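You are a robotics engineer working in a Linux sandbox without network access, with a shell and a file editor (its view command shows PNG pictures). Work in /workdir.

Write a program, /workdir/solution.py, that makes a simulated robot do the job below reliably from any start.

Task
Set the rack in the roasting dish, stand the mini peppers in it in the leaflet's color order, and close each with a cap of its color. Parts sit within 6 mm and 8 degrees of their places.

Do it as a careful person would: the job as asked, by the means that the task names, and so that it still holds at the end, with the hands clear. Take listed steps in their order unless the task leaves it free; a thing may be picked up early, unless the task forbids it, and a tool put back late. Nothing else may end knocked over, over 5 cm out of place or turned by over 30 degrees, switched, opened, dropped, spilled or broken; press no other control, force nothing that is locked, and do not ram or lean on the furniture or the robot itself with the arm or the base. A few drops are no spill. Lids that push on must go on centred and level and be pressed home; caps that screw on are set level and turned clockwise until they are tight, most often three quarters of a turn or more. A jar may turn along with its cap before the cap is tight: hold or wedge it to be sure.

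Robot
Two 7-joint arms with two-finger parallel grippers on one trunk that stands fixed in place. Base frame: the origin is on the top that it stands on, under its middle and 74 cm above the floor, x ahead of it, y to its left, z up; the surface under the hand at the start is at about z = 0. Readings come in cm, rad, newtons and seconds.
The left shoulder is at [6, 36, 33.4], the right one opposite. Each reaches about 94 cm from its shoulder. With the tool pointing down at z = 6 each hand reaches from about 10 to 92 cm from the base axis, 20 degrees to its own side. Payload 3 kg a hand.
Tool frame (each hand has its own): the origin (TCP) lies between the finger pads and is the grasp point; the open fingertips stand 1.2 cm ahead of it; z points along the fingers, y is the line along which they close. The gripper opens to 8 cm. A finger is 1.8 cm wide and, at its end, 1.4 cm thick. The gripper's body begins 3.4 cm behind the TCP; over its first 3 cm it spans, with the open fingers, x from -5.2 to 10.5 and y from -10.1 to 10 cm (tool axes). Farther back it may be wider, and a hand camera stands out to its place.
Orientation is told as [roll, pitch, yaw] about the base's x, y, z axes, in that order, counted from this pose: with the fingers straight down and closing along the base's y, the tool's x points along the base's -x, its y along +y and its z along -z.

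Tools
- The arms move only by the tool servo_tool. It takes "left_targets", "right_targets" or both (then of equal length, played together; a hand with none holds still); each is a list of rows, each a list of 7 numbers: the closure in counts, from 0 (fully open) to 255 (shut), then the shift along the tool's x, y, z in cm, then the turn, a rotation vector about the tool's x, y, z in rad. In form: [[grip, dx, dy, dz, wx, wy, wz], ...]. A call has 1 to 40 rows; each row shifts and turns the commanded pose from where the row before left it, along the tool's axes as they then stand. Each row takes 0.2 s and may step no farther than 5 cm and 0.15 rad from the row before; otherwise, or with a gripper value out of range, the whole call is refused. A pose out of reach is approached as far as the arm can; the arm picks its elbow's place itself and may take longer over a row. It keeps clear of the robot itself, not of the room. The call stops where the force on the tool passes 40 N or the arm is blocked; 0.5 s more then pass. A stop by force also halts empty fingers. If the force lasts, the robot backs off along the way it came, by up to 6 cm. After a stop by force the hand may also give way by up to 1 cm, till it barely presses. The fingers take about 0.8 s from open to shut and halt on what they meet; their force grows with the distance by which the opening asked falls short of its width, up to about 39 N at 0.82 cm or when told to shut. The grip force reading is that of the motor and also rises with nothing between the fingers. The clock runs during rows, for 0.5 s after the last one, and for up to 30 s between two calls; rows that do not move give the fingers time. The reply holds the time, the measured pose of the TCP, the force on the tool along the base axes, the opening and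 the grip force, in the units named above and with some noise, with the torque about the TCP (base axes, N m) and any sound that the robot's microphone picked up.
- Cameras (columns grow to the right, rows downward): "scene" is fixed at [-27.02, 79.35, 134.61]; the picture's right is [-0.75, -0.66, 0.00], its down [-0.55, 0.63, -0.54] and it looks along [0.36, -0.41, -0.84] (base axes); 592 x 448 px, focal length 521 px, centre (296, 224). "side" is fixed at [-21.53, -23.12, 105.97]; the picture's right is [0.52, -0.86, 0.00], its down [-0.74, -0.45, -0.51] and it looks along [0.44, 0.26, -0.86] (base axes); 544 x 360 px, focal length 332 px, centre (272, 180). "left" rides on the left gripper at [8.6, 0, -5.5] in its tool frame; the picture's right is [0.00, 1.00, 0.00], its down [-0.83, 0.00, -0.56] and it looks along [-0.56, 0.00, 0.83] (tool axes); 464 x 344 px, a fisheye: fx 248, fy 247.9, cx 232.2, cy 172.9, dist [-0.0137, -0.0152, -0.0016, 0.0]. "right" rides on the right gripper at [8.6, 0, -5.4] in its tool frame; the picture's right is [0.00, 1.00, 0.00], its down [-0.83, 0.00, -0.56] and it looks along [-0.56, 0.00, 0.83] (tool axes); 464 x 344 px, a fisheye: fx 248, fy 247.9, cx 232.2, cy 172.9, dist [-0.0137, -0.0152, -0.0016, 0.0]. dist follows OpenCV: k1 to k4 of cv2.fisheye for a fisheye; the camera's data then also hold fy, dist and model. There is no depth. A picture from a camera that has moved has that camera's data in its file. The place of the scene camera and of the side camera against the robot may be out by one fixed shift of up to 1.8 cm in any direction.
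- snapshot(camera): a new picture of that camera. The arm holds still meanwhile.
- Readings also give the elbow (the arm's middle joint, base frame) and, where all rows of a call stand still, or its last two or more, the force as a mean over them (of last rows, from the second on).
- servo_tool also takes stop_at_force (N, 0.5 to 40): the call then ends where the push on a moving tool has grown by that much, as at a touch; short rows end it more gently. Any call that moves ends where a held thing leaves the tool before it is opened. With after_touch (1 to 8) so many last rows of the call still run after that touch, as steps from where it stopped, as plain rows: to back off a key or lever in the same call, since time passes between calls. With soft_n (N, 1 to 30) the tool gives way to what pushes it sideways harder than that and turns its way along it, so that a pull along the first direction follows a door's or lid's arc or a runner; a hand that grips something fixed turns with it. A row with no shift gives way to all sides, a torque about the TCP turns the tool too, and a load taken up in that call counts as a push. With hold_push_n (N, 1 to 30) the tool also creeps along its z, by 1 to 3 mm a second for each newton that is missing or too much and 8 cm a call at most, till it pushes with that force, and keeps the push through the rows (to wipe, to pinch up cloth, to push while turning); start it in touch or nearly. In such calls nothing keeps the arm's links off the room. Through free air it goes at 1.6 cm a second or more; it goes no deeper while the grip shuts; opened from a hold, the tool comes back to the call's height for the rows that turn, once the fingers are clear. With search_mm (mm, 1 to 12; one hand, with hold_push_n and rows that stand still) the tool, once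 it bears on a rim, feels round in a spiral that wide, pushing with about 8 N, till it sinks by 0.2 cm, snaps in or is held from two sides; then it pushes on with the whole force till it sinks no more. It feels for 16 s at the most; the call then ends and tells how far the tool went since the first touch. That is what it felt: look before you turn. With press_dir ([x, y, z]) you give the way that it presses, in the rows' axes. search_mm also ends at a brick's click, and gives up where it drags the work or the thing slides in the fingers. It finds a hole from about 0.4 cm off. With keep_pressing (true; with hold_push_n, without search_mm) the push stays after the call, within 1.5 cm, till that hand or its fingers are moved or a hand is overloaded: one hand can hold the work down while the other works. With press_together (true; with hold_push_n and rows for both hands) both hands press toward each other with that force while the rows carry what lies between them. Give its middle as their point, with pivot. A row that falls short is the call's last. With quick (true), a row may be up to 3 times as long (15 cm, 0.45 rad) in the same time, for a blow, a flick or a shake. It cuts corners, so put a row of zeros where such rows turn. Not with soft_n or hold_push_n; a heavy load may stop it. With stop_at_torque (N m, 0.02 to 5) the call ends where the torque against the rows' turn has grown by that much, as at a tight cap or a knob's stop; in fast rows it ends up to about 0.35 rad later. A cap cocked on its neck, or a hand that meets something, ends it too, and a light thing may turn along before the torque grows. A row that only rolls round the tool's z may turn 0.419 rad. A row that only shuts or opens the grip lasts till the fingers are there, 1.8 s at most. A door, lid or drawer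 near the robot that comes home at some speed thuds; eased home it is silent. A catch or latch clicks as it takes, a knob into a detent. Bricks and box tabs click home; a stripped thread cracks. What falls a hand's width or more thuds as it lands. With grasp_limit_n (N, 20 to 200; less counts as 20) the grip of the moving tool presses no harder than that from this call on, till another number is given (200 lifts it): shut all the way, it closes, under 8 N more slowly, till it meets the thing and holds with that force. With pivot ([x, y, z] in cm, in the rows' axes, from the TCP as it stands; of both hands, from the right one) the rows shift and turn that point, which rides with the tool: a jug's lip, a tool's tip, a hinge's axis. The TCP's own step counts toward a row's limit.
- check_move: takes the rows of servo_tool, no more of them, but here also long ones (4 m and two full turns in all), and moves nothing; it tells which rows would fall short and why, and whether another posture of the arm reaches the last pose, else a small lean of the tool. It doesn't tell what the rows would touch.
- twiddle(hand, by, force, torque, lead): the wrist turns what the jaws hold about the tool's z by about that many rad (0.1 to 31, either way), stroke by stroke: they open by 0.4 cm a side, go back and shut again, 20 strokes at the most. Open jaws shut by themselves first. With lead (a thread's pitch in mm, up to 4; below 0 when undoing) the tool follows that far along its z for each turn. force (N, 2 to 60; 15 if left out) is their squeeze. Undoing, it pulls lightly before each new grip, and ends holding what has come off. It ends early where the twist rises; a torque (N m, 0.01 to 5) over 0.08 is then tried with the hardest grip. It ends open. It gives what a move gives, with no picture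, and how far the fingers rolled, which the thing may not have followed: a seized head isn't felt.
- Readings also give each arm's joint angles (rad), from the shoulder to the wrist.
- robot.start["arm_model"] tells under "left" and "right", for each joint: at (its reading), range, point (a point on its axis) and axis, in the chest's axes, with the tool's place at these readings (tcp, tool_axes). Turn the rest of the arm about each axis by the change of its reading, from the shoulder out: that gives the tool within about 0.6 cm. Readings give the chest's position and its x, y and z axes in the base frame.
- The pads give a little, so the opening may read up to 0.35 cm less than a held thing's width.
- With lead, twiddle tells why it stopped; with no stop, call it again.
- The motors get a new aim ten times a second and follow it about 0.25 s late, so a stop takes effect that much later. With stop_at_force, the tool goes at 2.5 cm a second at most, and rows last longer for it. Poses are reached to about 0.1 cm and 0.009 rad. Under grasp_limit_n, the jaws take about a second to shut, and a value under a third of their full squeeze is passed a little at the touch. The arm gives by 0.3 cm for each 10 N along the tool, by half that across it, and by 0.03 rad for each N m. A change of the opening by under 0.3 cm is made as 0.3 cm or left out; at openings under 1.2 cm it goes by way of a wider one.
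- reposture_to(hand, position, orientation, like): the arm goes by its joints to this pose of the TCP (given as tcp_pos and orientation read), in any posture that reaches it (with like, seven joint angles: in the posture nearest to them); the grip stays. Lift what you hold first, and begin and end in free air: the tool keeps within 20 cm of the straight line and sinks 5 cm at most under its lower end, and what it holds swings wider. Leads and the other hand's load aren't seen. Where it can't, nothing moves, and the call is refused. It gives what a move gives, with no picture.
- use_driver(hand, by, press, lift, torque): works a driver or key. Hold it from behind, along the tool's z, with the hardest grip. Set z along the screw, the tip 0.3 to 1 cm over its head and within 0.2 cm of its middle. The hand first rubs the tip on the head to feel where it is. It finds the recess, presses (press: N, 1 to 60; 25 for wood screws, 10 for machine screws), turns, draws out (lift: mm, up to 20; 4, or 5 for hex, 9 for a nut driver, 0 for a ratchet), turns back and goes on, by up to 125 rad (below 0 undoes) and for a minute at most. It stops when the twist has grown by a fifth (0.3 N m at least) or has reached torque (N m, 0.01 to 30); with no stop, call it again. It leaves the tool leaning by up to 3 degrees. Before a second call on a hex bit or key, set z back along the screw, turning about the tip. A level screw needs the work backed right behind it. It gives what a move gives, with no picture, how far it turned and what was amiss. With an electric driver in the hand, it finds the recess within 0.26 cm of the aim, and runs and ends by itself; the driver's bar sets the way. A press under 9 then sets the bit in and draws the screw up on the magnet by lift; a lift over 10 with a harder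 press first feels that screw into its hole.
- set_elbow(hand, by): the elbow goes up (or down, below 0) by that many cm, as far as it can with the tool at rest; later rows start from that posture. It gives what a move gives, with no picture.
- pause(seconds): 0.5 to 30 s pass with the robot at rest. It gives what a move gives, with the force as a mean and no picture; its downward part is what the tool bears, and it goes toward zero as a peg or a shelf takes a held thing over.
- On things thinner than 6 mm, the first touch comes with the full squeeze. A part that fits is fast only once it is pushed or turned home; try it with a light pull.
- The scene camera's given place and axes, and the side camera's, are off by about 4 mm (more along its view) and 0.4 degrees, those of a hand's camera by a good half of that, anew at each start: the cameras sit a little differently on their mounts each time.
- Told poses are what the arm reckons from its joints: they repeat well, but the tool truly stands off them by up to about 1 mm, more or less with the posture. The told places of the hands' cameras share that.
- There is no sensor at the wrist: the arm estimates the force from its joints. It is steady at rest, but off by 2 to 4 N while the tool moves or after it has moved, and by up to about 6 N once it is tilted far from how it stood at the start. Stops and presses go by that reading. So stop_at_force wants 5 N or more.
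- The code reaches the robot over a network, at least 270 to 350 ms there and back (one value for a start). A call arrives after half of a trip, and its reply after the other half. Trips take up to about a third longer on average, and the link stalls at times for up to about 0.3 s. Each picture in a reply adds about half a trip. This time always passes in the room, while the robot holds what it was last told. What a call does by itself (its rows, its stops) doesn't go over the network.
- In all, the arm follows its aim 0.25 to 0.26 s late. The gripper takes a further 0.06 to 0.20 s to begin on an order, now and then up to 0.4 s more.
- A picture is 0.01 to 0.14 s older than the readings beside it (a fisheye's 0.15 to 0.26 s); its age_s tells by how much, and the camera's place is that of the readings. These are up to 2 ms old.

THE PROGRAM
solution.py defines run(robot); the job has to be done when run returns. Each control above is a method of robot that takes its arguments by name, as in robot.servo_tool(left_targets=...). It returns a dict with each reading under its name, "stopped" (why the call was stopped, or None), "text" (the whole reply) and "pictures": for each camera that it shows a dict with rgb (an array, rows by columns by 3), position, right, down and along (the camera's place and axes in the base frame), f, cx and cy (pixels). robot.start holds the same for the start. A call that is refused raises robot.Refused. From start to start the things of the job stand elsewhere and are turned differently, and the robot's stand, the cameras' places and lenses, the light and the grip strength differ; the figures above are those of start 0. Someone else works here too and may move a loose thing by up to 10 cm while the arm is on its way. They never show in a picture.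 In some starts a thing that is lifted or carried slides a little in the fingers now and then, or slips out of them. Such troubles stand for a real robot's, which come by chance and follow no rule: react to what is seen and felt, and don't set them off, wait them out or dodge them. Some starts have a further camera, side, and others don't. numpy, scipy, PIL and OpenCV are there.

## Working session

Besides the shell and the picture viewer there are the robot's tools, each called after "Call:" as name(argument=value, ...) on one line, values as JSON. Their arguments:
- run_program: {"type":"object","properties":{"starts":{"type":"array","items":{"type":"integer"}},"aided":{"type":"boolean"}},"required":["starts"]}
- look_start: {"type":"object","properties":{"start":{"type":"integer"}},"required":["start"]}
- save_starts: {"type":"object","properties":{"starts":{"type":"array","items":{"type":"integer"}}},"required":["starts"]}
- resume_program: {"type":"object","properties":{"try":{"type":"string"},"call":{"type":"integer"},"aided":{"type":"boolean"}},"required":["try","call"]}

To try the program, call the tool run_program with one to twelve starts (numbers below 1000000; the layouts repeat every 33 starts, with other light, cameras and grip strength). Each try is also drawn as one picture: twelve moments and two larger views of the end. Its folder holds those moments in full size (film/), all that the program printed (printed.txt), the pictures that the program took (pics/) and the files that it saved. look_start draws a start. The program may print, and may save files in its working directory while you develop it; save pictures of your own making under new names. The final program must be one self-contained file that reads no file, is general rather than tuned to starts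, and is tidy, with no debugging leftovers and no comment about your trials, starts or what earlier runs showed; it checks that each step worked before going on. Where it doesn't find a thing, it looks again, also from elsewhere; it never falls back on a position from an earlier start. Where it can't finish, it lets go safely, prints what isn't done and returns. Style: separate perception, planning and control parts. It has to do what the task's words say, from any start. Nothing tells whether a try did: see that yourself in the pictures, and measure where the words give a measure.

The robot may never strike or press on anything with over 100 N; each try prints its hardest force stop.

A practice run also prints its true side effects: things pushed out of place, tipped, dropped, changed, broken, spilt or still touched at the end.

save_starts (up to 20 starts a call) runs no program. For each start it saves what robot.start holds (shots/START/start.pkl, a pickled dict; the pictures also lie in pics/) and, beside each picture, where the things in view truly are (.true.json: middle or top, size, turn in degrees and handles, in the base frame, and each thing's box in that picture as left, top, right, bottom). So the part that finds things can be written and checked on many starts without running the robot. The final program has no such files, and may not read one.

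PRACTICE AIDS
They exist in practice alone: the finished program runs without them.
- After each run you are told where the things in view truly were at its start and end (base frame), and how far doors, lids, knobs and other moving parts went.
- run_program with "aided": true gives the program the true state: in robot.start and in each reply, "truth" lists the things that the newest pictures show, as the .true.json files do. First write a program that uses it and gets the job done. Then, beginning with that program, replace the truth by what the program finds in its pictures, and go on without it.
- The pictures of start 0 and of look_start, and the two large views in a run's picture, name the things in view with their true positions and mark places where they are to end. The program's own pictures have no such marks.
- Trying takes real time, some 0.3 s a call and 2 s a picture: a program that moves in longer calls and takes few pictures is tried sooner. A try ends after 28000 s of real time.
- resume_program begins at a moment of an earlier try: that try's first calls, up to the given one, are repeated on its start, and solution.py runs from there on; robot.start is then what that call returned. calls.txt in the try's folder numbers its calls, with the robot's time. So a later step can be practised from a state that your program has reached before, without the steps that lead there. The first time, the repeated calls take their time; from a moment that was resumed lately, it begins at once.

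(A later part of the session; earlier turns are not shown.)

View /workdir/view/ends.png

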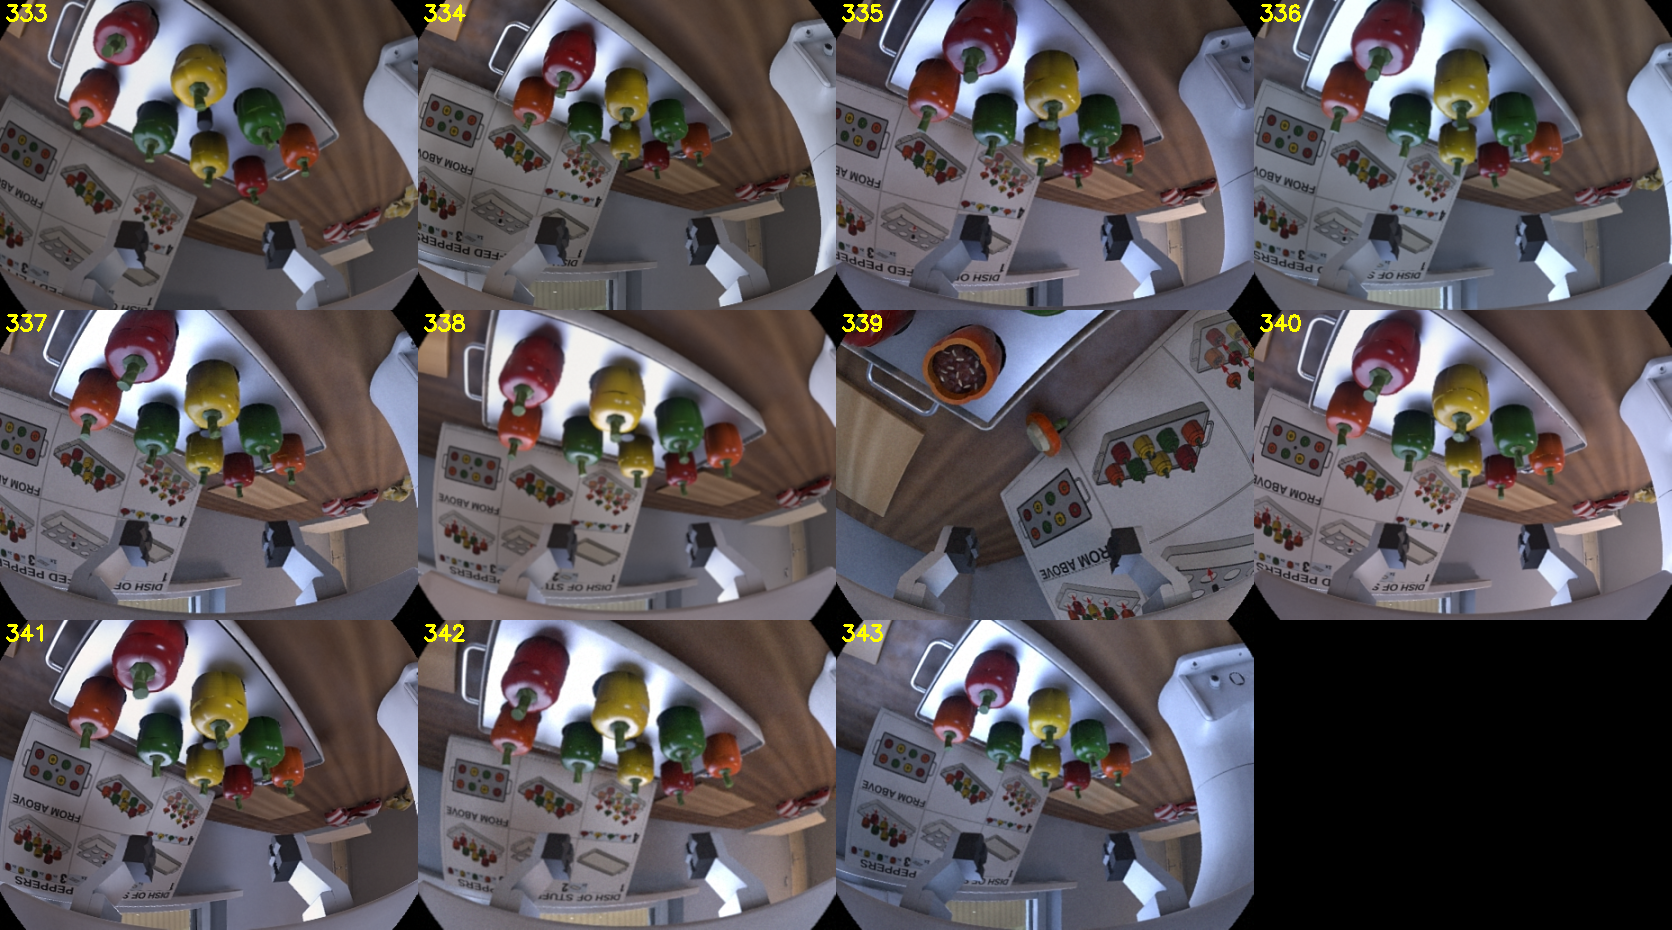

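```bash
cd /workdir; cat src/50_plan* src/60_transfer*
```

```text
# ----------------------------------------------------------------------------------------------
# Planning: postures and paths
# ----------------------------------------------------------------------------------------------

LINK_MARGIN, SELF_MARGIN, PATH_MARGIN, BUMP_MARGIN = 1.5, 1.0, 2.0, 6.0
JOINT_WEIGHTS = np.array([1.0, 1.0, 1.0, 1.0, 0.7, 0.7, 0.5])
CAMERA_MOUNT = pose((8.6, 0, -5.5), np.array([(0, 1, 0), (-0.827, 0, -0.562), (-0.562, 0, 0.827)]).T)


def travel(q_from, q_to):
    return np.linalg.norm((q_from - q_to) * JOINT_WEIGHTS, axis=-1)


class Space:
    """The free space of one arm, with the other arm standing still."""

    def __init__(self, arms, hand, postures, solids):
        other = other_hand(hand)
        self.hand, self.arm, self.q = hand, arms[hand], postures[hand]
        self.column = base_solids(self.arm)
        self.solids = solids + base_solids(arms[other]) + arm_solids(arms[other], postures[other])

    def hand_room(self, tools, spheres):
        return clearance(self.solids + self.column, placed(tools, spheres))

    def arm_room(self, q):
        """How far the links keep from the room, the arm itself and its bumps, beyond their margins."""
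        links, tool = self.arm.link_balls(q)
        outline = np.vstack([balls(grid((0,), (-7.6, 0, 7.6), (-6.5,)), 3.4), balls([(9.2, 0, -6.4)], 2.1),
                             balls([(0, 7.6, -13.7)], 2.4)])
        far_end = np.concatenate([links[..., 10:, :], placed(tool, outline)], -2)
        apart = far_end[..., :, None, :] - links[..., None, :4, :] * (1, 1, 1, -1)
        own = np.min(np.linalg.norm(apart[..., :3], axis=-1) - apart[..., 3], (-1, -2))
        own = np.minimum(own, clearance(self.column, links[..., 8:, :]))
        room = np.minimum(clearance(self.solids, links) - LINK_MARGIN, own - SELF_MARGIN)
        for bump in self.arm.bumps:
            room = np.minimum(room, np.linalg.norm(links - bump, axis=-1)[..., 10:].max(-1) - BUMP_MARGIN)
        return room

    def strain(self, q, room):
        """The cost of a posture: near an obstacle, near a joint limit or with the wrist twisted."""
        return (0.25 * np.maximum(3.0 - room, 0) ** 2 + 6.0 * np.maximum(0.4 - self.arm.slack(q), 0)
                + 0.15 * (q[..., 2] ** 2 + q[..., 4] ** 2))

    def stances(self, tools, rolls=36):
        """The free postures for the tool poses: (index of the pose, posture, cost).

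        For a pose nearby they include the posture that a straight move from here ends in.
        """
        index, q = self.arm.postures(tools, rolls)
        here = self.arm.forward(self.q)[0]
        near = np.flatnonzero((np.linalg.norm(tools[:, :3, 3] - here[:3, 3], axis=1) < 14.0)
                              & (np.sum(tools[:, :3, :3] * here[:3, :3], (1, 2)) > 1 + 2 * np.cos(0.5)))
        if len(near):
            glided = self.arm.follow(np.tile(self.q, (len(near), 1)), tools[near])[:, -1]
            good = self.arm.slack(glided) > 0.1
            index, q = np.r_[index, near[good]], np.r_[q, glided[good]]
        room = self.arm_room(q)
        free = room > 0
        return index[free], q[free], self.strain(q[free], room[free])

    def passable(self, q_from, q_to, spheres, margin, keep_level):
        q = np.linspace(q_from, q_to, 3 + int(np.abs(q_to - q_from).max() / 0.035))
        tools = self.arm.forward(q)[0]
        points = tools[:, :3, 3]
        if points[:, 2].min() < points[[0, -1], 2].min() - 4.0:
            return False
        if np.linalg.norm(points - np.linspace(points[0], points[-1], len(q)), axis=1).max() > 17.0:
            return False
        if keep_level and dot(tools[:, 2, :3], tools[0, 2, :3]).min() < np.cos(keep_level):
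            return False
        room = self.arm_room(q)
        if room.min() < min(0.0, room[0] - 0.1, room[-1] - 0.1):
            return False
        room = self.hand_room(tools, spheres)
        return room.min() >= min(margin, room[0] - 0.1, room[-1] - 0.1)

    def route(self, goal, spheres, rng, barred=(), keep_level=None):
        """Postures to go through, joint by joint, from the present one to the goal; or None."""
        ends = np.array([self.q, goal])
        tools = self.arm.forward(ends)[0]
        lifted = [self.arm.follow(ends, raised(tools, height))[:, -1] for height in (6, 14, 24)]
        for spread in (0.15, 0.35, 0.7):
            anchors = np.concatenate([ends] + lifted)
            share = rng.random((160, 1))
            extra = (share * anchors[0::2][rng.integers(4, size=160)]
                     + (1 - share) * anchors[1::2][rng.integers(4, size=160)] + rng.normal(0, spread, (160, 7)))
            extra = np.concatenate(lifted + [extra])
            free = (self.arm.slack(extra) > 0.1) & (self.arm_room(extra) > 0.5)
            free &= self.hand_room(self.arm.forward(extra)[0], spheres) > PATH_MARGIN + 0.5
            nodes = np.concatenate([ends, extra[free][:70]])
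            path = self.search(nodes, spheres, barred, keep_level)
            if path is not None:
                return path
        return None

    def search(self, nodes, spheres, barred, keep_level):
        """The shortest way from node 0 to node 1; edges are checked only once they are on it."""
        lengths = travel(nodes[:, None], nodes[None]) + 0.4
        for q_from, q_to in barred:
            lengths[np.outer(travel(nodes, q_from) < 0.1, travel(nodes, q_to) < 0.1)] = np.inf
        checked = set()
        for _ in range(150):
            before = dijkstra(np.where(np.isfinite(lengths), lengths, 0), indices=0, return_predecessors=True)[1]
            if before[1] < 0:
                return None
            path = [1]
            while path[0] != 0:
                path.insert(0, before[path[0]])
            for edge in zip(path, path[1:]):
                if edge not in checked and not self.passable(*nodes[list(edge)], spheres, PATH_MARGIN, keep_level):
                    lengths[edge] = lengths[edge[::-1]] = np.inf
                    break
                checked.add(edge)
            else:
                return nodes[path[1:]]
        return None

    def rest(self, corner):
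        """A posture with the hand drawn up and out of the other arm's way."""
        x, y, z = self.arm.shoulder
        spots = [(x + ahead, max(y + np.sign(y) * 25, corner[1] + 17), z + 10) for ahead in (30, 36)]
        _, q, strain = self.stances(pose(spots, TOOL_DOWN))
        return q[np.argmin(strain + 0.3 * np.abs(q[:, 6]))] if len(q) else self.q

    def lookouts(self, target, distance, spheres, slant=0.0, heading=None, away_from=None, count=4):
        """Postures, best first, whose camera sees the target from about that distance.

        slant is the angle of the line of sight from the vertical; heading, if given, is the way
        that the camera faces; away_from is a point that the camera should keep well off.
        """
        headings = np.arange(16) * np.pi / 8 if heading is None else heading + np.array([0, -0.2, 0.2])
        options = grid(headings, slant + np.array([0, -0.25, 0.25]), (1.0, 1.25, 1.6))
        facing = turn(UP, options[:, 0])
        sight = facing @ turn((0, 1, 0), -options[:, 1]) @ -UP
        pitch = np.radians(34 - 8) - options[:, 1]
        tools = pose(rotation=facing @ turn((0, 1, 0), pitch) @ TOOL_DOWN)
        eyes = np.asarray(target) - sight * distance * options[:, 2:]
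        tools[:, :3, 3] = eyes - tools[:, :3, :3] @ CAMERA_MOUNT[:3, 3]
        cost = 4.0 * np.abs(options[:, 1] - slant) + 4.0 * (options[:, 2] - 1)
        if heading is not None:
            cost += 3.0 * np.abs(options[:, 0] - heading)
        if away_from is not None:
            cost += 12.0 * np.maximum(dot(-sight, unit(np.asarray(away_from) - target)) - 0.75, 0)
        free = np.flatnonzero(self.hand_room(tools, spheres) > PATH_MARGIN + 1.0)
        index, q, strain = self.stances(tools[free], rolls=24)
        total = cost[free[index]] + strain + travel(q, self.q)
        return distinct(q[np.argsort(total)], count)


def distinct(postures, count):
    """The first few postures that differ clearly from each other."""
    chosen = []
    while len(postures) and len(chosen) < count:
        chosen.append(postures[0])
        postures = postures[travel(postures, postures[0]) > 0.5]
    return chosen


# ----------------------------------------------------------------------------------------------
# Planning: grips, and where to take a part next
# ----------------------------------------------------------------------------------------------

HOVER, LOW_HOVER, HOVER_PLAY = 9.0, 5.0, 3.0
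LEVELS = np.array([0.0, 1.0, 2.5, 4.5, 6.5, HOVER])
SPINS = pose(rotation=turn(UP, np.radians(np.arange(0, 360, 15))))
RELEASE_PLAY, EASY_COST = 1.2, 9.0


@dataclass
class Grips:
    """Ways to hold a part across one width: tool poses in the part's frame, and their costs."""
    tools: np.ndarray
    width: float
    costs: np.ndarray


def side_grips(heights, width, contact, lean=0.0, straight_cost=0.0):
    """Grips across the part's axis at every pitch. The pads touch it contact ahead of the TCP;
    lean moves that spot toward the lower corner of pitched pads."""
    pitch, height = grid(np.radians(np.arange(-180, 180, 10)), heights).T
    turned = turn((0, 1, 0), pitch) @ TOOL_DOWN
    spot = np.stack(np.broadcast_arrays(-lean * np.sin(pitch) * (np.cos(pitch) > 0), 0.0, contact), -1)
    tools = pose(np.outer(height, UP) - (turned @ spot[..., None])[..., 0], turned)
    return Grips(tools, width, 0.5 * np.abs(height - heights[0]) + straight_cost * (np.abs(np.sin(pitch)) < 0.1))


def knob_grips():
    grips = side_grips((4.0,), 2 * KNOB_RADIUS, 0.4)
    return Grips((SPINS[:, None] @ grips.tools).reshape(-1, 4, 4), grips.width, np.tile(grips.costs, len(SPINS)))


def end_grips():
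    """Grips of a pepper from its bottom to its mouth, deep and shallow, at twice as many spins."""
    turned = [((0, 0, 1), (side, 0, 0), (0, side, 0)) for side in (1, -1)]
    tools = [pose(rotation=turn(UP, spin)) @ pose((-short, 0, PEPPER_HEIGHT / 2), turned)
             for short, spin in grid((0.2, 0.8), np.radians((0, 7.5)))]
    return Grips(np.concatenate(tools), PEPPER_HEIGHT, np.repeat((1.0, 2.0), 4))


# Pads that lie straight along a pepper's ribs are apt to cling to it.
GRIPS = {RACK: [knob_grips()], PEPPER: [side_grips((3.9, 4.5, 3.2), 4.9, 0.4, straight_cost=1.5), end_grips()],
         CAP: [side_grips((1.05,), 4.6, 0.7, lean=0.9)]}
HIGH_CAP_GRIPS = [side_grips((1.45,), 4.6, 0.7, lean=0.9)]      # they keep off the pepper under a cap


def skewed_styles(amount, cost):
    skews = amount * np.array([(0.2, 0, 0), (-0.2, 0, 0), (0, 0, 0.25), (0, 0, -0.25)])
    return [(1.9, pose(rotation=skew), rise, cost + 1.5 * (rise < HOVER))
            for skew in Rotation.from_rotvec(skews).as_matrix() for rise in (HOVER, LOW_HOVER)]


# Ways to come at a part, in groups from roomy to cramped: (play of the fingers, their skew, rise, cost).
PICK_STYLES = ([(2.4, pose(), HOVER, 0.0), (1.4, pose(), HOVER, 1.0)],
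               [(1.9, pose(), LOW_HOVER, 3.0)] + skewed_styles(1.0, 4.0), skewed_styles(1.8, 10.0))


@dataclass
class Stop:
    """One end of a transfer: the tool's pose, the posture a rise above it and the fingers' opening."""
    hand: str
    tool: np.ndarray
    hover: np.ndarray
    rise: float
    gap: float
    part_pose: np.ndarray
    cost: float
    skew: np.ndarray = field(default_factory=pose)      # of the fingers; the part turns by it as they close


@dataclass
class Transfer:
    part: Part
    pick: Stop
    place: Stop
    width: float
    cost: float


@dataclass
class Move:
    """A transfer and its end: a hole, one of some poses aside, or for the rack the dish."""
    transfer: Transfer
    hole: int = None
    aside: np.ndarray = None
    bars: bool = False          # the part may well be in its place, but bars the way to another

    def goals(self, world, part):
        """The poses at which the part may be left as the world now stands; None if there is none."""
        if part.shape is RACK:
            return spun(RACK, world.rack_seat(part.pose))
        if not self.bars and any(part is world.seated(part.shape, hole) for hole in range(len(HOLES))):
            return None
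        if self.aside is not None:
            return self.aside
        if part.shape is not world.next_shape() or part.colour != world.order[self.hole]:
            return None
        return spun(part.shape, world.aim(part.shape, self.hole))


def on_a_pepper(shape, T):
    return shape is CAP and T[2, 3] > DISH_FLOOR + RACK_TOP + 1.0


def spun(shape, T):
    """The poses that are as good as this one for a part of that shape."""
    if shape is RACK:
        return T[None]
    return (T if tilt_of(T) < 0.01 else axis_pose(T[:3, 3], T[:3, 2])) @ SPINS


def approaches(space, tools, gap, rise, shunned):
    """For each tool pose: the cost of coming down onto it from so far above, and the posture to start from."""
    costs, hovers = np.full(len(tools), np.inf), np.zeros((len(tools), 7))
    spheres = hand_balls(gap)
    keep = np.flatnonzero((tools[:, 2, 2] < -0.3) & (np.abs(tools[:, 2, 1]) < 0.35))
    room = np.full(len(keep), np.inf)
    for level in LEVELS * rise / HOVER:
        here = space.hand_room(raised(tools[keep], level), spheres)
        room = np.minimum(room, here + (0.5 if level == 0 else 0))
        keep, room = keep[here > 0.1], room[here > 0.1]
    index, q, strain = space.stances(tools[keep], rolls=24)
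    total = (strain + 0.5 * travel(q, space.q) + 4.0 * np.maximum(1.0 - room[index], 0) ** 2
             + 3.0 * (1 + tools[keep[index], 2, 2]) + 4.0 * np.abs(tools[keep[index], 2, 1])
             + 0.03 * np.maximum(-np.sign(space.arm.shoulder[1]) * tools[keep[index], 1, 3], 0))
    order = np.lexsort((total, index))
    best = order[np.arange(len(order)) - np.searchsorted(index[order], index[order]) < 3]
    index, q, total = keep[index[best]], q[best], total[best]
    if len(index) == 0:
        return costs, hovers
    above = raised(tools[index], rise)
    way_up = space.arm.follow(q, above)
    room = space.arm_room(way_up[:, 1::2]).min(1)
    reached = np.linalg.norm(space.arm.forward(way_up[:, -1])[0][:, :3, 3] - above[:, :3, 3], axis=1) < 0.2
    total += 2.0 * np.maximum(travel(way_up[:, -1], q) - 0.6, 0) + 0.25 * np.maximum(2.0 - room, 0) ** 2
    total += 1.0 * ~space.arm.akin(way_up[:, -1], space.q, HOVER_PLAY)
    for posture in shunned:
        tool = space.arm.forward(posture)[0]
        alike = (np.abs(dot(above[:, :3, 1], tool[:3, 1])) > 0.9) & (dot(above[:, :3, 2], tool[:3, 2]) > 0.9)
        total += 2.5 * (alike & (np.linalg.norm(above[:, :3, 3] - tool[:3, 3], axis=1) < 2.5))
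        total += 2.5 * (travel(way_up[:, -1], posture) < 0.4)
    good = np.flatnonzero(reached & (room > 0) & (space.arm.slack(way_up).min(1) > 0.1))
    for k in good[np.argsort(-total[good])]:
        costs[index[k]], hovers[index[k]] = total[k], way_up[k, -1]
    return costs, hovers


class Planner:
    """Plans transfers in a given world. The arm that isn't used is taken to be at rest."""

    def __init__(self, arms, postures, rests, shunned):
        self.arms, self.postures, self.rests, self.shunned = arms, postures, rests, shunned
        self.known_picks = {}

    def space(self, world, hand):
        return Space(self.arms, hand, {**self.rests, hand: self.postures[hand]}, world_solids(world))

    def stops(self, world, hand, poses, grips, gap, rise=HOVER):
        """For each grip: the best stop with the part at one of the poses, or None."""
        tools, gap = poses[:, None] @ grips, min(gap, FULL_GAP)
        costs, hovers = approaches(self.space(world, hand), tools.reshape(-1, 4, 4), gap, rise, self.shunned[hand])
        costs, hovers = costs.reshape(tools.shape[:2]), hovers.reshape(*tools.shape[:2], 7)
        return [Stop(hand, tools[i, j], hovers[i, j], rise, gap, poses[i], costs[i, j])
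                if costs[i, j] < np.inf else None for j, i in enumerate(costs.argmin(0))]

    def picks(self, world, hand, part, grips):
        """For each grip: the best stop that takes the part, in the roomiest style that can."""
        def stops(play, skew, rise, cost):
            return [stop and replace(stop, cost=stop.cost + cost, skew=skew)
                    for stop in self.stops(world, hand, poses, grips.tools @ skew, grips.width + play, rise)]

        key = (hand, part, id(grips))
        if key not in self.known_picks:
            poses = spun(part.shape, part.pose)
            if on_a_pepper(part.shape, part.pose):
                poses = poses[np.abs(poses[:, 2, 1]) < 0.13]    # both pads level with its rim
            for styles in PICK_STYLES:
                self.known_picks[key] = [cheapest(alike) for alike in zip(*(stops(*style) for style in styles))]
                if any(self.known_picks[key]) or part.shape is RACK:
                    break
        return self.known_picks[key]

    def places(self, world, hand, part, grips, width, goals):
        """For each grip: the best stop that leaves the part at one of the goals."""
        world = world.without(part)
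        others = [solid for other in world.parts for solid in part_solids(other)]
        lowered = np.stack([placed(raised(goals, level), part_balls(part.shape)) for level in LEVELS])
        free = clearance(others, lowered).min(0) > -0.3
        if not free.any():
            return [None] * len(grips)
        return self.stops(world, hand, goals[free], grips, width + RELEASE_PLAY)

    def place(self, world, hand, part, grip, width, goals):
        """The best stop for a part that is held; a pepper or a cap may lean a little, as it rights itself."""
        if part.shape is RACK:
            return self.places(world, hand, part, grip[None], width, goals)[0]
        grip = pose(rotation=turn(UP, np.pi / 2 - np.arctan2(grip[1, 1], grip[0, 1]))) @ grip
        middle = part.shape.middle * UP
        for angles in ((0.0,), (-0.06, 0.06), (-0.12, 0.12)):
            leans = pose(middle, turn((0, 1, 0), angles)) @ pose(-middle)
            stop = cheapest(self.places(world, hand, part, leans @ grip, width, goals))
            if stop:
                return stop
        return None

    def can_place(self, world, part, goals):
        """Whether any grip at all could leave the part at one of the goals."""
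        return any(any(self.places(world, hand, part, grips.tools, grips.width, goals))
                   for grips in GRIPS[part.shape] for hand in HANDS)

    def transfer(self, world, part, goals, hands=HANDS):
        """The cheapest way to carry the part to one of the goals in one go: (pick, place, width)."""
        best, least = None, np.inf
        ways = HIGH_CAP_GRIPS if on_a_pepper(part.shape, part.pose) else GRIPS[part.shape]
        for hand in hands:
            reach = np.linalg.norm(np.vstack([part.centre, goals[0, :3, 3]]) - self.arms[hand].shoulder, axis=1)
            for grips in ways if reach.max() < 94 else ():
                picks = self.picks(world, hand, part, grips)
                usable = [j for j, pick in enumerate(picks) if pick]
                places = self.places(world, hand, part, grips.tools[usable], grips.width, goals) if usable else ()
                for j, place in zip(usable, places):
                    cost = picks[j].cost + grips.costs[j] + place.cost if place else np.inf
                    if cost < least:
                        best, least = Transfer(part, picks[j], place, grips.width, cost), cost
        return best

    def way(self, world, part, goals, stages, limit):
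        """The first transfer on a way to the goals with so many stops between, and its goals."""
        if stages == 0:
            transfer = self.transfer(world, part, goals)
            return (transfer, goals) if transfer and transfer.cost < limit else None
        for between in set_down_poses(world, part, self.arms, goals[0, :3, 3], upright=stages == 1):
            transfer = self.transfer(world, part, between)
            if transfer and transfer.cost < limit:
                moved = replace(part, pose=come_to_rest(part, transfer.place.part_pose))
                later = replace(world, parts=world.without(part).parts + [moved])
                if self.way(later, moved, goals, stages - 1, limit):
                    return transfer, between
        return None

    def next_move(self, world):
        """The handiest move that brings the job on; failing that, one that gets a part out of the way."""
        shape = world.next_shape()
        if shape is RACK:
            in_the_way = [part for part in world.parts if world.in_dish(part) or world.over_the_rack(part.centre)]
            transfer = self.transfer(world, world.rack_part(), spun(RACK, world.rack_seat(world.rack)))
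            return self.move_aside(world, in_the_way) or (transfer and Move(transfer))
        for stray in world.strays():
            if move := self.move_aside(world, [stray]) or self.make_way_to(world, stray):
                return move
        holes = sorted(world.open_holes(shape), key=lambda hole: min(
            np.linalg.norm(world.seat(PEPPER, hole)[:2, 3] - arm.shoulder[:2]) for arm in self.arms.values()))
        pairs = [(part, hole) for hole in holes for part in world.loose(shape) if part.colour == world.order[hole]]
        for stages, limit in ((0, EASY_COST), (1, EASY_COST), (0, 2 * EASY_COST), (1, 2 * EASY_COST),
                              (2, 2 * EASY_COST), (0, np.inf), (1, np.inf), (2, np.inf)):
            for part, hole in list(pairs):
                goals = spun(shape, world.aim(shape, hole))
                if (stages, limit) == (1, EASY_COST) and not self.can_place(world, part, goals):
                    pairs.remove((part, hole))
                elif way := self.way(world, part, goals, stages, limit):
                    return Move(way[0], aside=way[1]) if stages else Move(way[0], hole=hole)
        return self.move_aside(world, sorted(world.loose(shape), key=world.in_dish, reverse=True))

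    def move_aside(self, world, parts):
        for part in parts:
            for upright in (True, False):
                for goals in set_down_poses(world, part, self.arms, part.centre, upright):
                    transfer = self.transfer(world, part, goals)
                    if transfer:
                        return Move(transfer, aside=goals)
        return None

    def make_way_to(self, world, stray):
        """A move that takes away what most bars the hand from a part in the dish, if that is of any use."""
        alone = replace(stray)
        move = self.move_aside(replace(world, parts=[alone, *filterfalse(world.in_dish, world.parts)]), [alone])
        if move is None:
            return None
        pick = move.transfer.pick
        path = np.stack([placed(raised(pick.tool, level), hand_balls(pick.gap)) for level in LEVELS])
        room = {part: clearance(part_solids(part), path).min() for part in world.without(stray).parts
                if world.in_dish(part) and not world.is_capped(part)}
        move = self.move_aside(world, [part for part in sorted(room, key=room.get) if room[part] < 1.0])
        return move and replace(move, bars=True)


def cheapest(stops):
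    return min(filter(None, stops), key=lambda stop: stop.cost, default=None)


def come_to_rest(part, T):
    """Where a part that is let go at a pose ends: a slightly tilted one rights itself."""
    if tilt_of(T) > 1.2:
        return T
    return pose((*T[:2, 3], body_points(replace(part, pose=T))[:, 2].min()))


def free_spots(world, part, arms, toward, count=5):
    """Level, roomy spots (x, y, height) on or beside the boards, handy for a part bound for a point.
    If both arms reach none of the best, one that they do is added."""
    spots = grid(np.arange(16, 62, 2), np.arange(-56, 84, 2), [0])
    near, level = np.zeros(len(spots), bool), np.ones(len(spots), bool)
    for half, board in world.boards:
        inside = within(board, np.array(half) - 3.0, spots)
        near |= within(board, np.array(half) + (4.0, 14.0), spots)
        level &= inside | ~within(board, np.array(half) + 4.5, spots)
        spots[inside, 2] = BOARD_TOP
    spots = spots[near & level]
    obstacles = world_solids(replace(world.without(part), boards=[]))[1:]
    room = clearance(obstacles, balls(spots + 2.5 * UP, 2.6)[:, None], limit=10.0)
    radius = np.array([np.linalg.norm(spots[:, :2] - arm.shoulder[:2], axis=1) for arm in arms.values()])
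    cost = (0.03 * (np.linalg.norm(spots - part.centre, axis=1) + np.linalg.norm(spots - toward, axis=1))
            - 0.4 * room + 0.15 * np.maximum(34 - radius.min(0), 0))
    shared, chosen = radius.max(0) < 65, []
    for i in np.argsort(cost):
        wanted = len(chosen) < count or shared[i] and not shared[chosen].any()
        if wanted and room[i] > 2.5 and np.all(np.linalg.norm(spots[chosen] - spots[i], axis=1) > 9.0):
            chosen.append(i)
    return spots[chosen]


def resting_at(part, spot, tilt, headings):
    """Poses of a part that just touches a spot with its axis so far tilted toward the headings."""
    T = pose(rotation=turn((0, 1, 0), tilt))
    lowest, centre = body_points(replace(part, pose=T))[:, 2].min(), replace(part, pose=T).centre
    T[:3, 3] = -centre[0], 0, -lowest
    return pose(spot) @ headings @ T


def set_down_poses(world, part, arms, toward, upright):
    """Sets of poses, best first, at which a part could be put down to take it anew."""
    spots = free_spots(world, part, arms, toward)
    if upright:
        for tilt in (0.0, 0.25) if part.shape is PEPPER else (0.0, 0.45, 0.9):
            for spot in spots:
                yield np.concatenate([resting_at(part, spot, way * tilt, SPINS) for way in {1, -1 if tilt else 1}])
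    else:
        tilt = PEPPER.rests[1] if part.shape is PEPPER else CAP.rests[2]
        for spot in spots[:3]:
            for heading in SPINS[::4]:
                yield spun(part.shape, resting_at(part, spot, tilt, heading))
```

```bash
cd /workdir; cat src/80_job*
```

```text
# ----------------------------------------------------------------------------------------------
# The job
# ----------------------------------------------------------------------------------------------

OVERVIEWS = ((36, -28), (38, 18), (38, 62))
SEARCH_SPOTS = ((22, -8), (24, -40), (52, -38), (50, -10), (20, 20), (24, 60), (54, 56), (46, 76), (40, 36))
TOUCH, STRIDE, PATIENCE = 8.0, 1.3, 20
SQUEEZE = {RACK: 40, PEPPER: 20, CAP: 20}


@dataclass
class Load:
    """A part in a hand, with its pose in the tool's frame."""
    pick: Stop
    part: Part
    in_tool: np.ndarray
    width: float

    @property
    def hand(self):
        return self.pick.hand


class Job:
    """Looks, plans and moves in turn, always going on from what the pictures last showed."""

    def __init__(self, robot):
        self.control, self.world = Control(robot), World()
        self.arms = self.control.arms
        self.mounts = {hand: np.eye(4) for hand in HANDS}
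        self.casts = {hand: [] for hand in HANDS}       # the colour cast of each picture so far
        self.shunned = {hand: [] for hand in HANDS}     # postures from which something failed
        self.rests, self.recent, self.load = {}, [], None
        self.last_spot = None                           # of the part in work
        self.unfound = {PEPPER: 0, CAP: 0}              # how many the last search has missed
        self.approved = False                           # by a last look at the filled dish
        self.rng = np.random.default_rng(0)

    # Moving about ------------------------------------------------------------------------------

    def holds(self, hand):
        return self.load is not None and self.load.hand == hand

    def holds_rack(self):
        return self.load is not None and self.load.part.shape is RACK

    def carried(self):
        return replace(self.load.part, pose=self.control.tool(self.load.hand) @ self.load.in_tool)

    def space(self, hand):
        solids = world_solids(self.world)
        if self.load and not self.holds(hand):
            solids += part_solids(self.carried())
        return Space(self.arms, hand, self.control.postures(), solids)

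    def spheres(self, hand):
        spheres = hand_balls(self.control.gap(hand))
        if self.holds(hand):
            return np.vstack([spheres, placed(self.load.in_tool, part_balls(self.load.part.shape))])
        return spheres

    def planner(self):
        return Planner(self.arms, self.control.postures(), self.rests, self.shunned)

    def go(self, hand, goal):
        """Take the arm to a posture along a free path."""
        barred = []
        level = 0.35 if self.holds(hand) and self.holds_rack() else None
        for _ in range(5):
            space = self.space(hand)
            if travel(space.q, goal) < 0.05:
                return
            path = space.route(goal, self.spheres(hand), self.rng, barred, level)
            if path is None:
                break
            for q in path:
                if not self.stride_to(hand, q):
                    barred.append((self.control.postures()[hand], q))
                    break
            if space.arm.akin(self.control.postures()[hand], goal):
                return
        self.shunned[hand].append(goal)
        raise NoWay(f"the {hand} arm found no free way")

    def stride_to(self, hand, goal):
        """Go straight to a posture, in strides too short for the robot to pick a way of its own."""
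        start = self.control.postures()[hand]
        for q in np.linspace(start, goal, 2 + int(np.abs(goal - start).max() / STRIDE))[1:]:
            before = self.control.postures()[hand]
            if not self.control.repose(hand, q):
                return False
            self.check_move(hand, before)
            if not self.arms[hand].akin(self.control.postures()[hand], q):
                return False
        return True

    def make_room_for(self, hand):
        other = other_hand(hand)
        if other in self.rests and not self.holds(other):
            self.go(other, self.rests[other])

    def slide(self, hand, goal):
        before = self.control.postures()[hand]
        self.control.slide(hand, goal)
        self.check_move(hand, before)

    def lift(self, stop):
        self.slide(stop.hand, raised(self.control.tool(stop.hand), stop.rise))

    def check_move(self, hand, before):
        """After a bump, go back to where the move began and keep away from there."""
        bumped, arm = self.control.bumped(), self.arms[hand]
        if bumped:
            arm.bumps.append(arm.link_balls(self.control.postures()[hand])[0])
            self.control.repose(hand, before)
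        self.check_load()
        if bumped:
            raise NoWay(f"the {hand} arm met something")

    def check_load(self):
        if self.load is None:
            return
        if not self.control.lost_hold() and self.control.gap(self.load.hand) > 0.5 * self.load.width:
            return
        hand, part = self.load.hand, self.carried()
        self.load, self.recent, self.last_spot = None, [], part.centre[:2]
        self.control.open(hand)
        if part.shape is RACK:
            self.world.rack = flat_pose(*part.centre[:2], yaw_of(part.pose))
            self.world.doubts |= {"dish", "rack"}
        raise StepFailed(f"the {part} slipped out of the fingers")

    # Looking -----------------------------------------------------------------------------------

    def picture(self, hand):
        """A picture from where the hand is; it also shows how the hand holds its load."""
        control, load = self.control, self.load
        screens = screen_solids(self.arms, hand, control.postures())
        if self.world.leaflet is not None:
            screens += leaflet_solids(self.world.leaflet)
        view = View(control.picture(hand), hand, control.tool(hand), control.gap(hand), self.mounts[hand],
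                    screens, self.casts[hand])
        self.casts[hand].append(view.cast)
        if self.holds(hand):
            seen = find_in_hand(self.world, view, self.carried())
            load.part = seen
            if seen.score > 0.5:
                load.in_tool = np.linalg.inv(view.tool) @ seen.pose
        if load:
            mark_carried(view, self.carried())
        return view

    def take_in(self, view, dish_confirmed=True):
        update_parts(self.world, view, self.recent, dish_confirmed)
        self.recent = self.recent[-3:] + [view]

    def look(self, hand):
        self.study(self.picture(hand))

    def study(self, view):
        """Update the world by a new picture, and clear up any doubt that it raises."""
        dish_confirmed = update_furnishings(self.world, view)
        if not self.world.doubts:
            self.take_in(view, dish_confirmed)
        self.clear_up()

    def clear_up(self):
        """Find the dish and the rack anew, from above, if they may have been moved."""
        world = self.world
        if world.doubts and self.holds_rack():
            self.go(self.load.hand, self.load.pick.hover)
        for name in sorted(world.doubts):
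            find_again = find_dish_again if name == "dish" else find_rack_again
            for heading, distance in ((0.0, 34), (0.7, 34), (-0.7, 42), (0.0, 34)):
                hand = self.aim(getattr(world, name)[:3, 3], distance, slant=0.2, heading=heading)
                view = hand and self.picture(hand)
                if view and find_again(world, view):
                    self.take_in(view)
                    break
                self.recent = []
            world.doubts.remove(name)

    def lookers(self, point):
        """The hands that could look at a point, the handiest first."""
        if self.load:
            return [other_hand(self.load.hand) if self.holds_rack() else self.load.hand]
        return sorted(HANDS, key=lambda hand: abs(np.linalg.norm(self.arms[hand].shoulder[:2] - point[:2]) - 30))

    def aim(self, target, distance, hands=None, **options):
        """Bring a hand's camera to bear on a point. Gives that hand, or None."""
        target = np.array(target, float)
        for hand in hands or self.lookers(target):
            self.make_room_for(hand)
            for q in self.space(hand).lookouts(target, distance, self.spheres(hand), **options):
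                with suppress(NoWay):
                    self.go(hand, q)
                    return hand
        return None

    def look_at(self, target, distance, **options):
        hand = self.aim(target, distance, **options)
        if hand:
            self.look(hand)

    # Getting to know the table -----------------------------------------------------------------

    def survey(self):
        views = self.find_furnishings()
        self.rests = {hand: self.space(hand).rest(self.world.corner) for hand in HANDS}
        self.read_leaflet()
        for hand in self.lookers(self.world.rack[:3, 3])[::-1]:
            views += self.calibrate(hand)
        for view in views:
            remount([view], self.mounts[view.hand])
            view.screens += leaflet_solids(self.world.leaflet)
            self.take_in(view)
        for _, board in self.world.boards:
            for heading in (-0.7, 0.7):
                self.look_at(board[:3, 3], 32, slant=0.35, heading=heading)

    def find_furnishings(self):
        world, views = self.world, []
        for count, spot in enumerate(OVERVIEWS + SEARCH_SPOTS, 1):
            hand = self.aim((*spot, 0), 42, ["left" if spot[1] > 0 else "right"], slant=0.2, heading=0.0)
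            views += [self.picture(hand)] if hand else []
            if count >= len(OVERVIEWS):
                find_furnishings(world, views)
                found = all(T is not None for T in (world.rack, world.dish, world.leaflet))
                if found and (len(world.boards) == len(BOARD_HALVES) or count > 6):
                    return views
        raise StepFailed("the dish, the rack or the leaflet is not to be seen")

    def calibrate(self, hand):
        """Find how the hand's camera sits, from pictures of the dish with the hand turned."""
        for _ in range(3):
            views = [self.picture(hand) for heading in (-1.4, 0.0, 1.4)
                     if self.aim(self.world.dish[:3, 3], 30, [hand], slant=0.1, heading=heading)]
            if len(views) < 2:
                break
            find_dish_again(self.world, views[1])
            mount, dish = calibrate(views, self.world.dish)
            if min(support(DISH_EDGES, [view], dish) for view in views) > GOOD_SUPPORT:
                self.mounts[hand], self.world.dish = mount, dish
                return views
        return []

    def read_leaflet(self):
        for across, distance in ((-12, 24), (-12, 18), (0, 32), (10, 24)):
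            hand = self.aim(apply(self.world.leaflet, [on_sheet(across, 7.0)])[0], distance, HANDS[::-1],
                            slant=0.6, heading=yaw_of(self.world.leaflet))
            self.world.order = hand and read_order(self.picture(hand), self.world.leaflet)
            if self.world.order:
                return
        raise StepFailed("the leaflet's colour order can't be read")

    def search(self, shape):
        """Look round the table, first where the last part was, until every open hole has its part."""
        heading = self.rng.uniform(-0.8, 0.8)
        spots = sorted((self.world.dish[:2, 3], *OVERVIEWS, *SEARCH_SPOTS),
                       key=lambda spot: np.linalg.norm(spot - self.last_spot))
        for spot in (self.last_spot, *spots):
            self.look_at((*spot, 0), 34, slant=0.15, heading=heading)
            for part in list(self.world.parts):
                if not part.proven and np.linalg.norm(part.centre[:2] - spot) < 25.0 and self.world.missing(shape):
                    self.make_sure_of(part)
            if not self.world.missing(shape):
                return

    def is_fresh(self, part):
        return part in self.world.parts and any(view in part.views for view in self.recent[-3:])

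    def look_closely_at(self, part):
        self.look_at(part.centre, 22, slant=0.45, away_from=part.views[-1].eye if part.views else None)

    def make_sure_of(self, part):
        """Look at a part from close by and from another side, unless it has just been seen well."""
        if part in self.world.parts and not (self.is_fresh(part) and len(part.views) > 1 and part.score > GOOD_MATCH):
            self.look_closely_at(part)

    # Carrying ----------------------------------------------------------------------------------

    def is_above(self, stop):
        return self.arms[stop.hand].akin(self.control.postures()[stop.hand], stop.hover, HOVER_PLAY)

    def hover_over(self, stop):
        self.make_room_for(stop.hand)
        self.go(stop.hand, stop.hover)
        if not self.load:
            self.control.open(stop.hand, stop.gap)
        self.look(stop.hand)

    def line_up(self, transfer, goals):
        """Go over the part and look, until the hand is above the grip that is planned for what it saw."""
        part = transfer.part
        for attempt in range(4):
            self.hover_over(transfer.pick)
            if part.shape is RACK:
                part = self.world.rack_part()
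            elif attempt == 0:
                self.make_sure_of(part)
            if part.shape is not RACK and not self.is_fresh(part):
                raise StepFailed(f"the {part} is not where it was")
            pick, transfer = transfer.pick, self.planner().transfer(self.world, part, goals(part), [transfer.pick.hand])
            if transfer is None:
                self.shunned[pick.hand].append(pick.hover)
                raise StepFailed(f"the {part} can't be taken as it lies")
            if self.is_above(transfer.pick):
                return transfer
        raise StepFailed(f"no steady way to take the {part} was found")

    def take(self, transfer):
        pick, part, control = transfer.pick, transfer.part, self.control
        hand = pick.hand
        control.open(hand, pick.gap)
        self.slide(hand, raised(pick.tool, min(pick.rise, HOVER - 3)))
        if control.lower(hand, pick.tool, TOUCH) > 0.35:
            self.back_off(transfer, f"a finger touched something on its way to the {part}")
        gap = control.close(hand, SQUEEZE[part.shape])
        in_tool = pick.skew @ np.linalg.inv(control.tool(hand)) @ part.pose
        endwise = in_tool[1, 2]     # if so, one pad sinks into the pepper's mouth
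        if not -0.7 - 0.7 * abs(endwise) < gap - transfer.width < 0.3:
            self.back_off(transfer, f"the fingers closed to {gap:.1f} cm on the {part}")
        sunk = (transfer.width - gap) * endwise
        in_tool[1, 3] += sunk / 2 - apply(in_tool, [part.shape.middle * UP])[0, 1]
        self.load, self.recent = Load(pick, part, in_tool, gap + 2 * abs(sunk)), []
        self.world = self.world.without(part)
        self.lift(pick)

    def back_off(self, transfer, reason):
        pick = transfer.pick
        self.control.open(pick.hand, pick.gap)
        self.lift(pick)
        self.shunned[pick.hand].append(pick.hover)
        self.recent = []
        if transfer.part.shape is RACK:
            self.world.doubts.add("rack")
        self.look(pick.hand)
        raise StepFailed(reason)

    def plan_place(self, goals):
        load = self.load
        return self.planner().place(self.world, load.hand, load.part, np.linalg.inv(load.in_tool), load.width, goals)

    def put(self, goals):
        """Carry the load over one of its goals(part), look, set it down and let go."""
        hand, control, looked = self.load.hand, self.control, False
        for _ in range(8):
            place = self.plan_place(goals(self.load.part))
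            if place is None:
                break
            if not (looked and self.is_above(place)):
                with suppress(NoWay):
                    self.hover_over(place)
                    if self.holds_rack():
                        self.look_at(self.world.dish[:3, 3], 34, slant=0.8)
                    looked = True
                continue
            end = raised(place.tool, 0.3 if on_a_pepper(self.load.part.shape, place.part_pose) else -0.05)
            self.slide(hand, raised(end, HOVER - 2))
            short = control.lower(hand, end, TOUCH)
            self.check_load()
            if short < 0.4:
                return self.release(place)
            self.slide(hand, raised(place.tool, HOVER))
            self.shunned[hand].append(place.hover)
            if self.holds_rack():
                self.world.doubts.add("dish")
            looked = False
        raise StepFailed(f"the {self.load.part} could not be set down there")

    def release(self, stop):
        """Let go, draw up and see that the part has stayed behind."""
        load, part = self.load, replace(self.carried(), views=[], score=GOOD_MATCH, proven=True)
        self.control.open(load.hand, stop.gap)
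        self.load, self.recent, self.last_spot = None, [], part.centre[:2]
        if part.shape is RACK:
            level = DISH_FLOOR * within(self.world.dish, (2.0, 2.0), part.centre)
            self.world.rack = flat_pose(*part.pose[:2, 3], yaw_of(part.pose), level)
        else:
            pepper = self.world.pepper_under(part)
            part.pose = atop(pepper) if pepper else part.pose
            self.world.parts.append(part)
        self.lift(stop)
        view = self.picture(load.hand)
        if clings(self.world, view, replace(part, pose=view.tool @ load.in_tool)):
            if self.control.close(load.hand, SQUEEZE[part.shape]) > 0.5 * load.width:
                self.load, self.world = load, self.world.without(part)
                raise StepFailed(f"the {part} clung to a finger")
            self.control.open(load.hand, stop.gap)
        self.study(view)

    def put_aside(self):
        """Set the load down on a free spot, or else back where it came from."""
        part = self.carried()
        for upright in () if part.shape is RACK else (True, False):
            for goals in set_down_poses(self.world, part, self.arms, part.centre, upright):
                if self.plan_place(goals):
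                    return self.put(lambda _: goals)
        hand, pick = self.load.hand, self.load.pick
        self.make_room_for(hand)
        self.go(hand, pick.hover)
        self.control.lower(hand, pick.tool, TOUCH)
        return self.release(pick)

    # The steps ---------------------------------------------------------------------------------

    def carry_out(self, move):
        def goals(part):
            poses = move.goals(self.world, part)
            if poses is None:
                raise StepFailed(f"the {part} need not go there after all")
            return poses

        self.last_spot = move.transfer.part.centre[:2]
        self.take(self.line_up(move.transfer, goals))
        if self.holds_rack():
            self.look(self.load.hand)
        self.put(goals)

    def step(self):
        self.clear_up()
        shape = self.world.next_shape()
        if self.load:
            return self.put_aside()
        if not self.world.undone():
            return self.inspect()
        if shape is not RACK:
            if self.world.missing(shape) > self.unfound[shape] or not self.world.loose(shape):
                self.search(shape)
            self.unfound[shape] = self.world.missing(shape)
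        move = self.planner().next_move(self.world)
        if move is None:
            for part in self.world.loose(shape):
                self.look_closely_at(part)
            raise StepFailed(f"no {shape.name} can be brought to its place")
        return self.carry_out(move)

    def inspect(self):
        """Check the filled dish from low down, where a cocked cap shows best, and from above."""
        views = []
        for slant, heading in ((1.0, -0.6), (1.0, 0.6), (0.3, 0.0)):
            hand = self.aim(self.world.dish[:3, 3] + 5 * UP, 25, slant=slant, heading=heading)
            views += [self.picture(hand)] if hand else []
        if views:
            self.study(views[-1])
            check_caps(self.world, views)
        self.approved = not self.world.undone()

    def work(self):
        self.survey()
        fewest, idle, told = len(self.world.undone()), 0, None
        while not self.approved and idle < PATIENCE:
            try:
                self.step()
            except StepFailed as reason:
                if str(reason) != told:
                    told = str(reason)
                    print(f"Trying again: {told}.")
            left = len(self.world.undone())
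            fewest, idle = (left, 0) if left < fewest else (fewest, idle + 1)

    def stand_back(self):
        """Put down what is still held, and draw both arms clear."""
        for _ in range(3):
            with suppress(StepFailed):
                if self.load:
                    self.put_aside()
                for hand in self.rests:
                    self.go(hand, self.rests[hand])
                return


def run(robot):
    job = Job(robot)
    try:
        job.work()
    except StepFailed as reason:
        print(f"Giving up: {reason}.")
    job.stand_back()
    undone = job.world.undone()
    print(f"Not in place: {', '.join(undone)}." if undone else "The job is done.")
```

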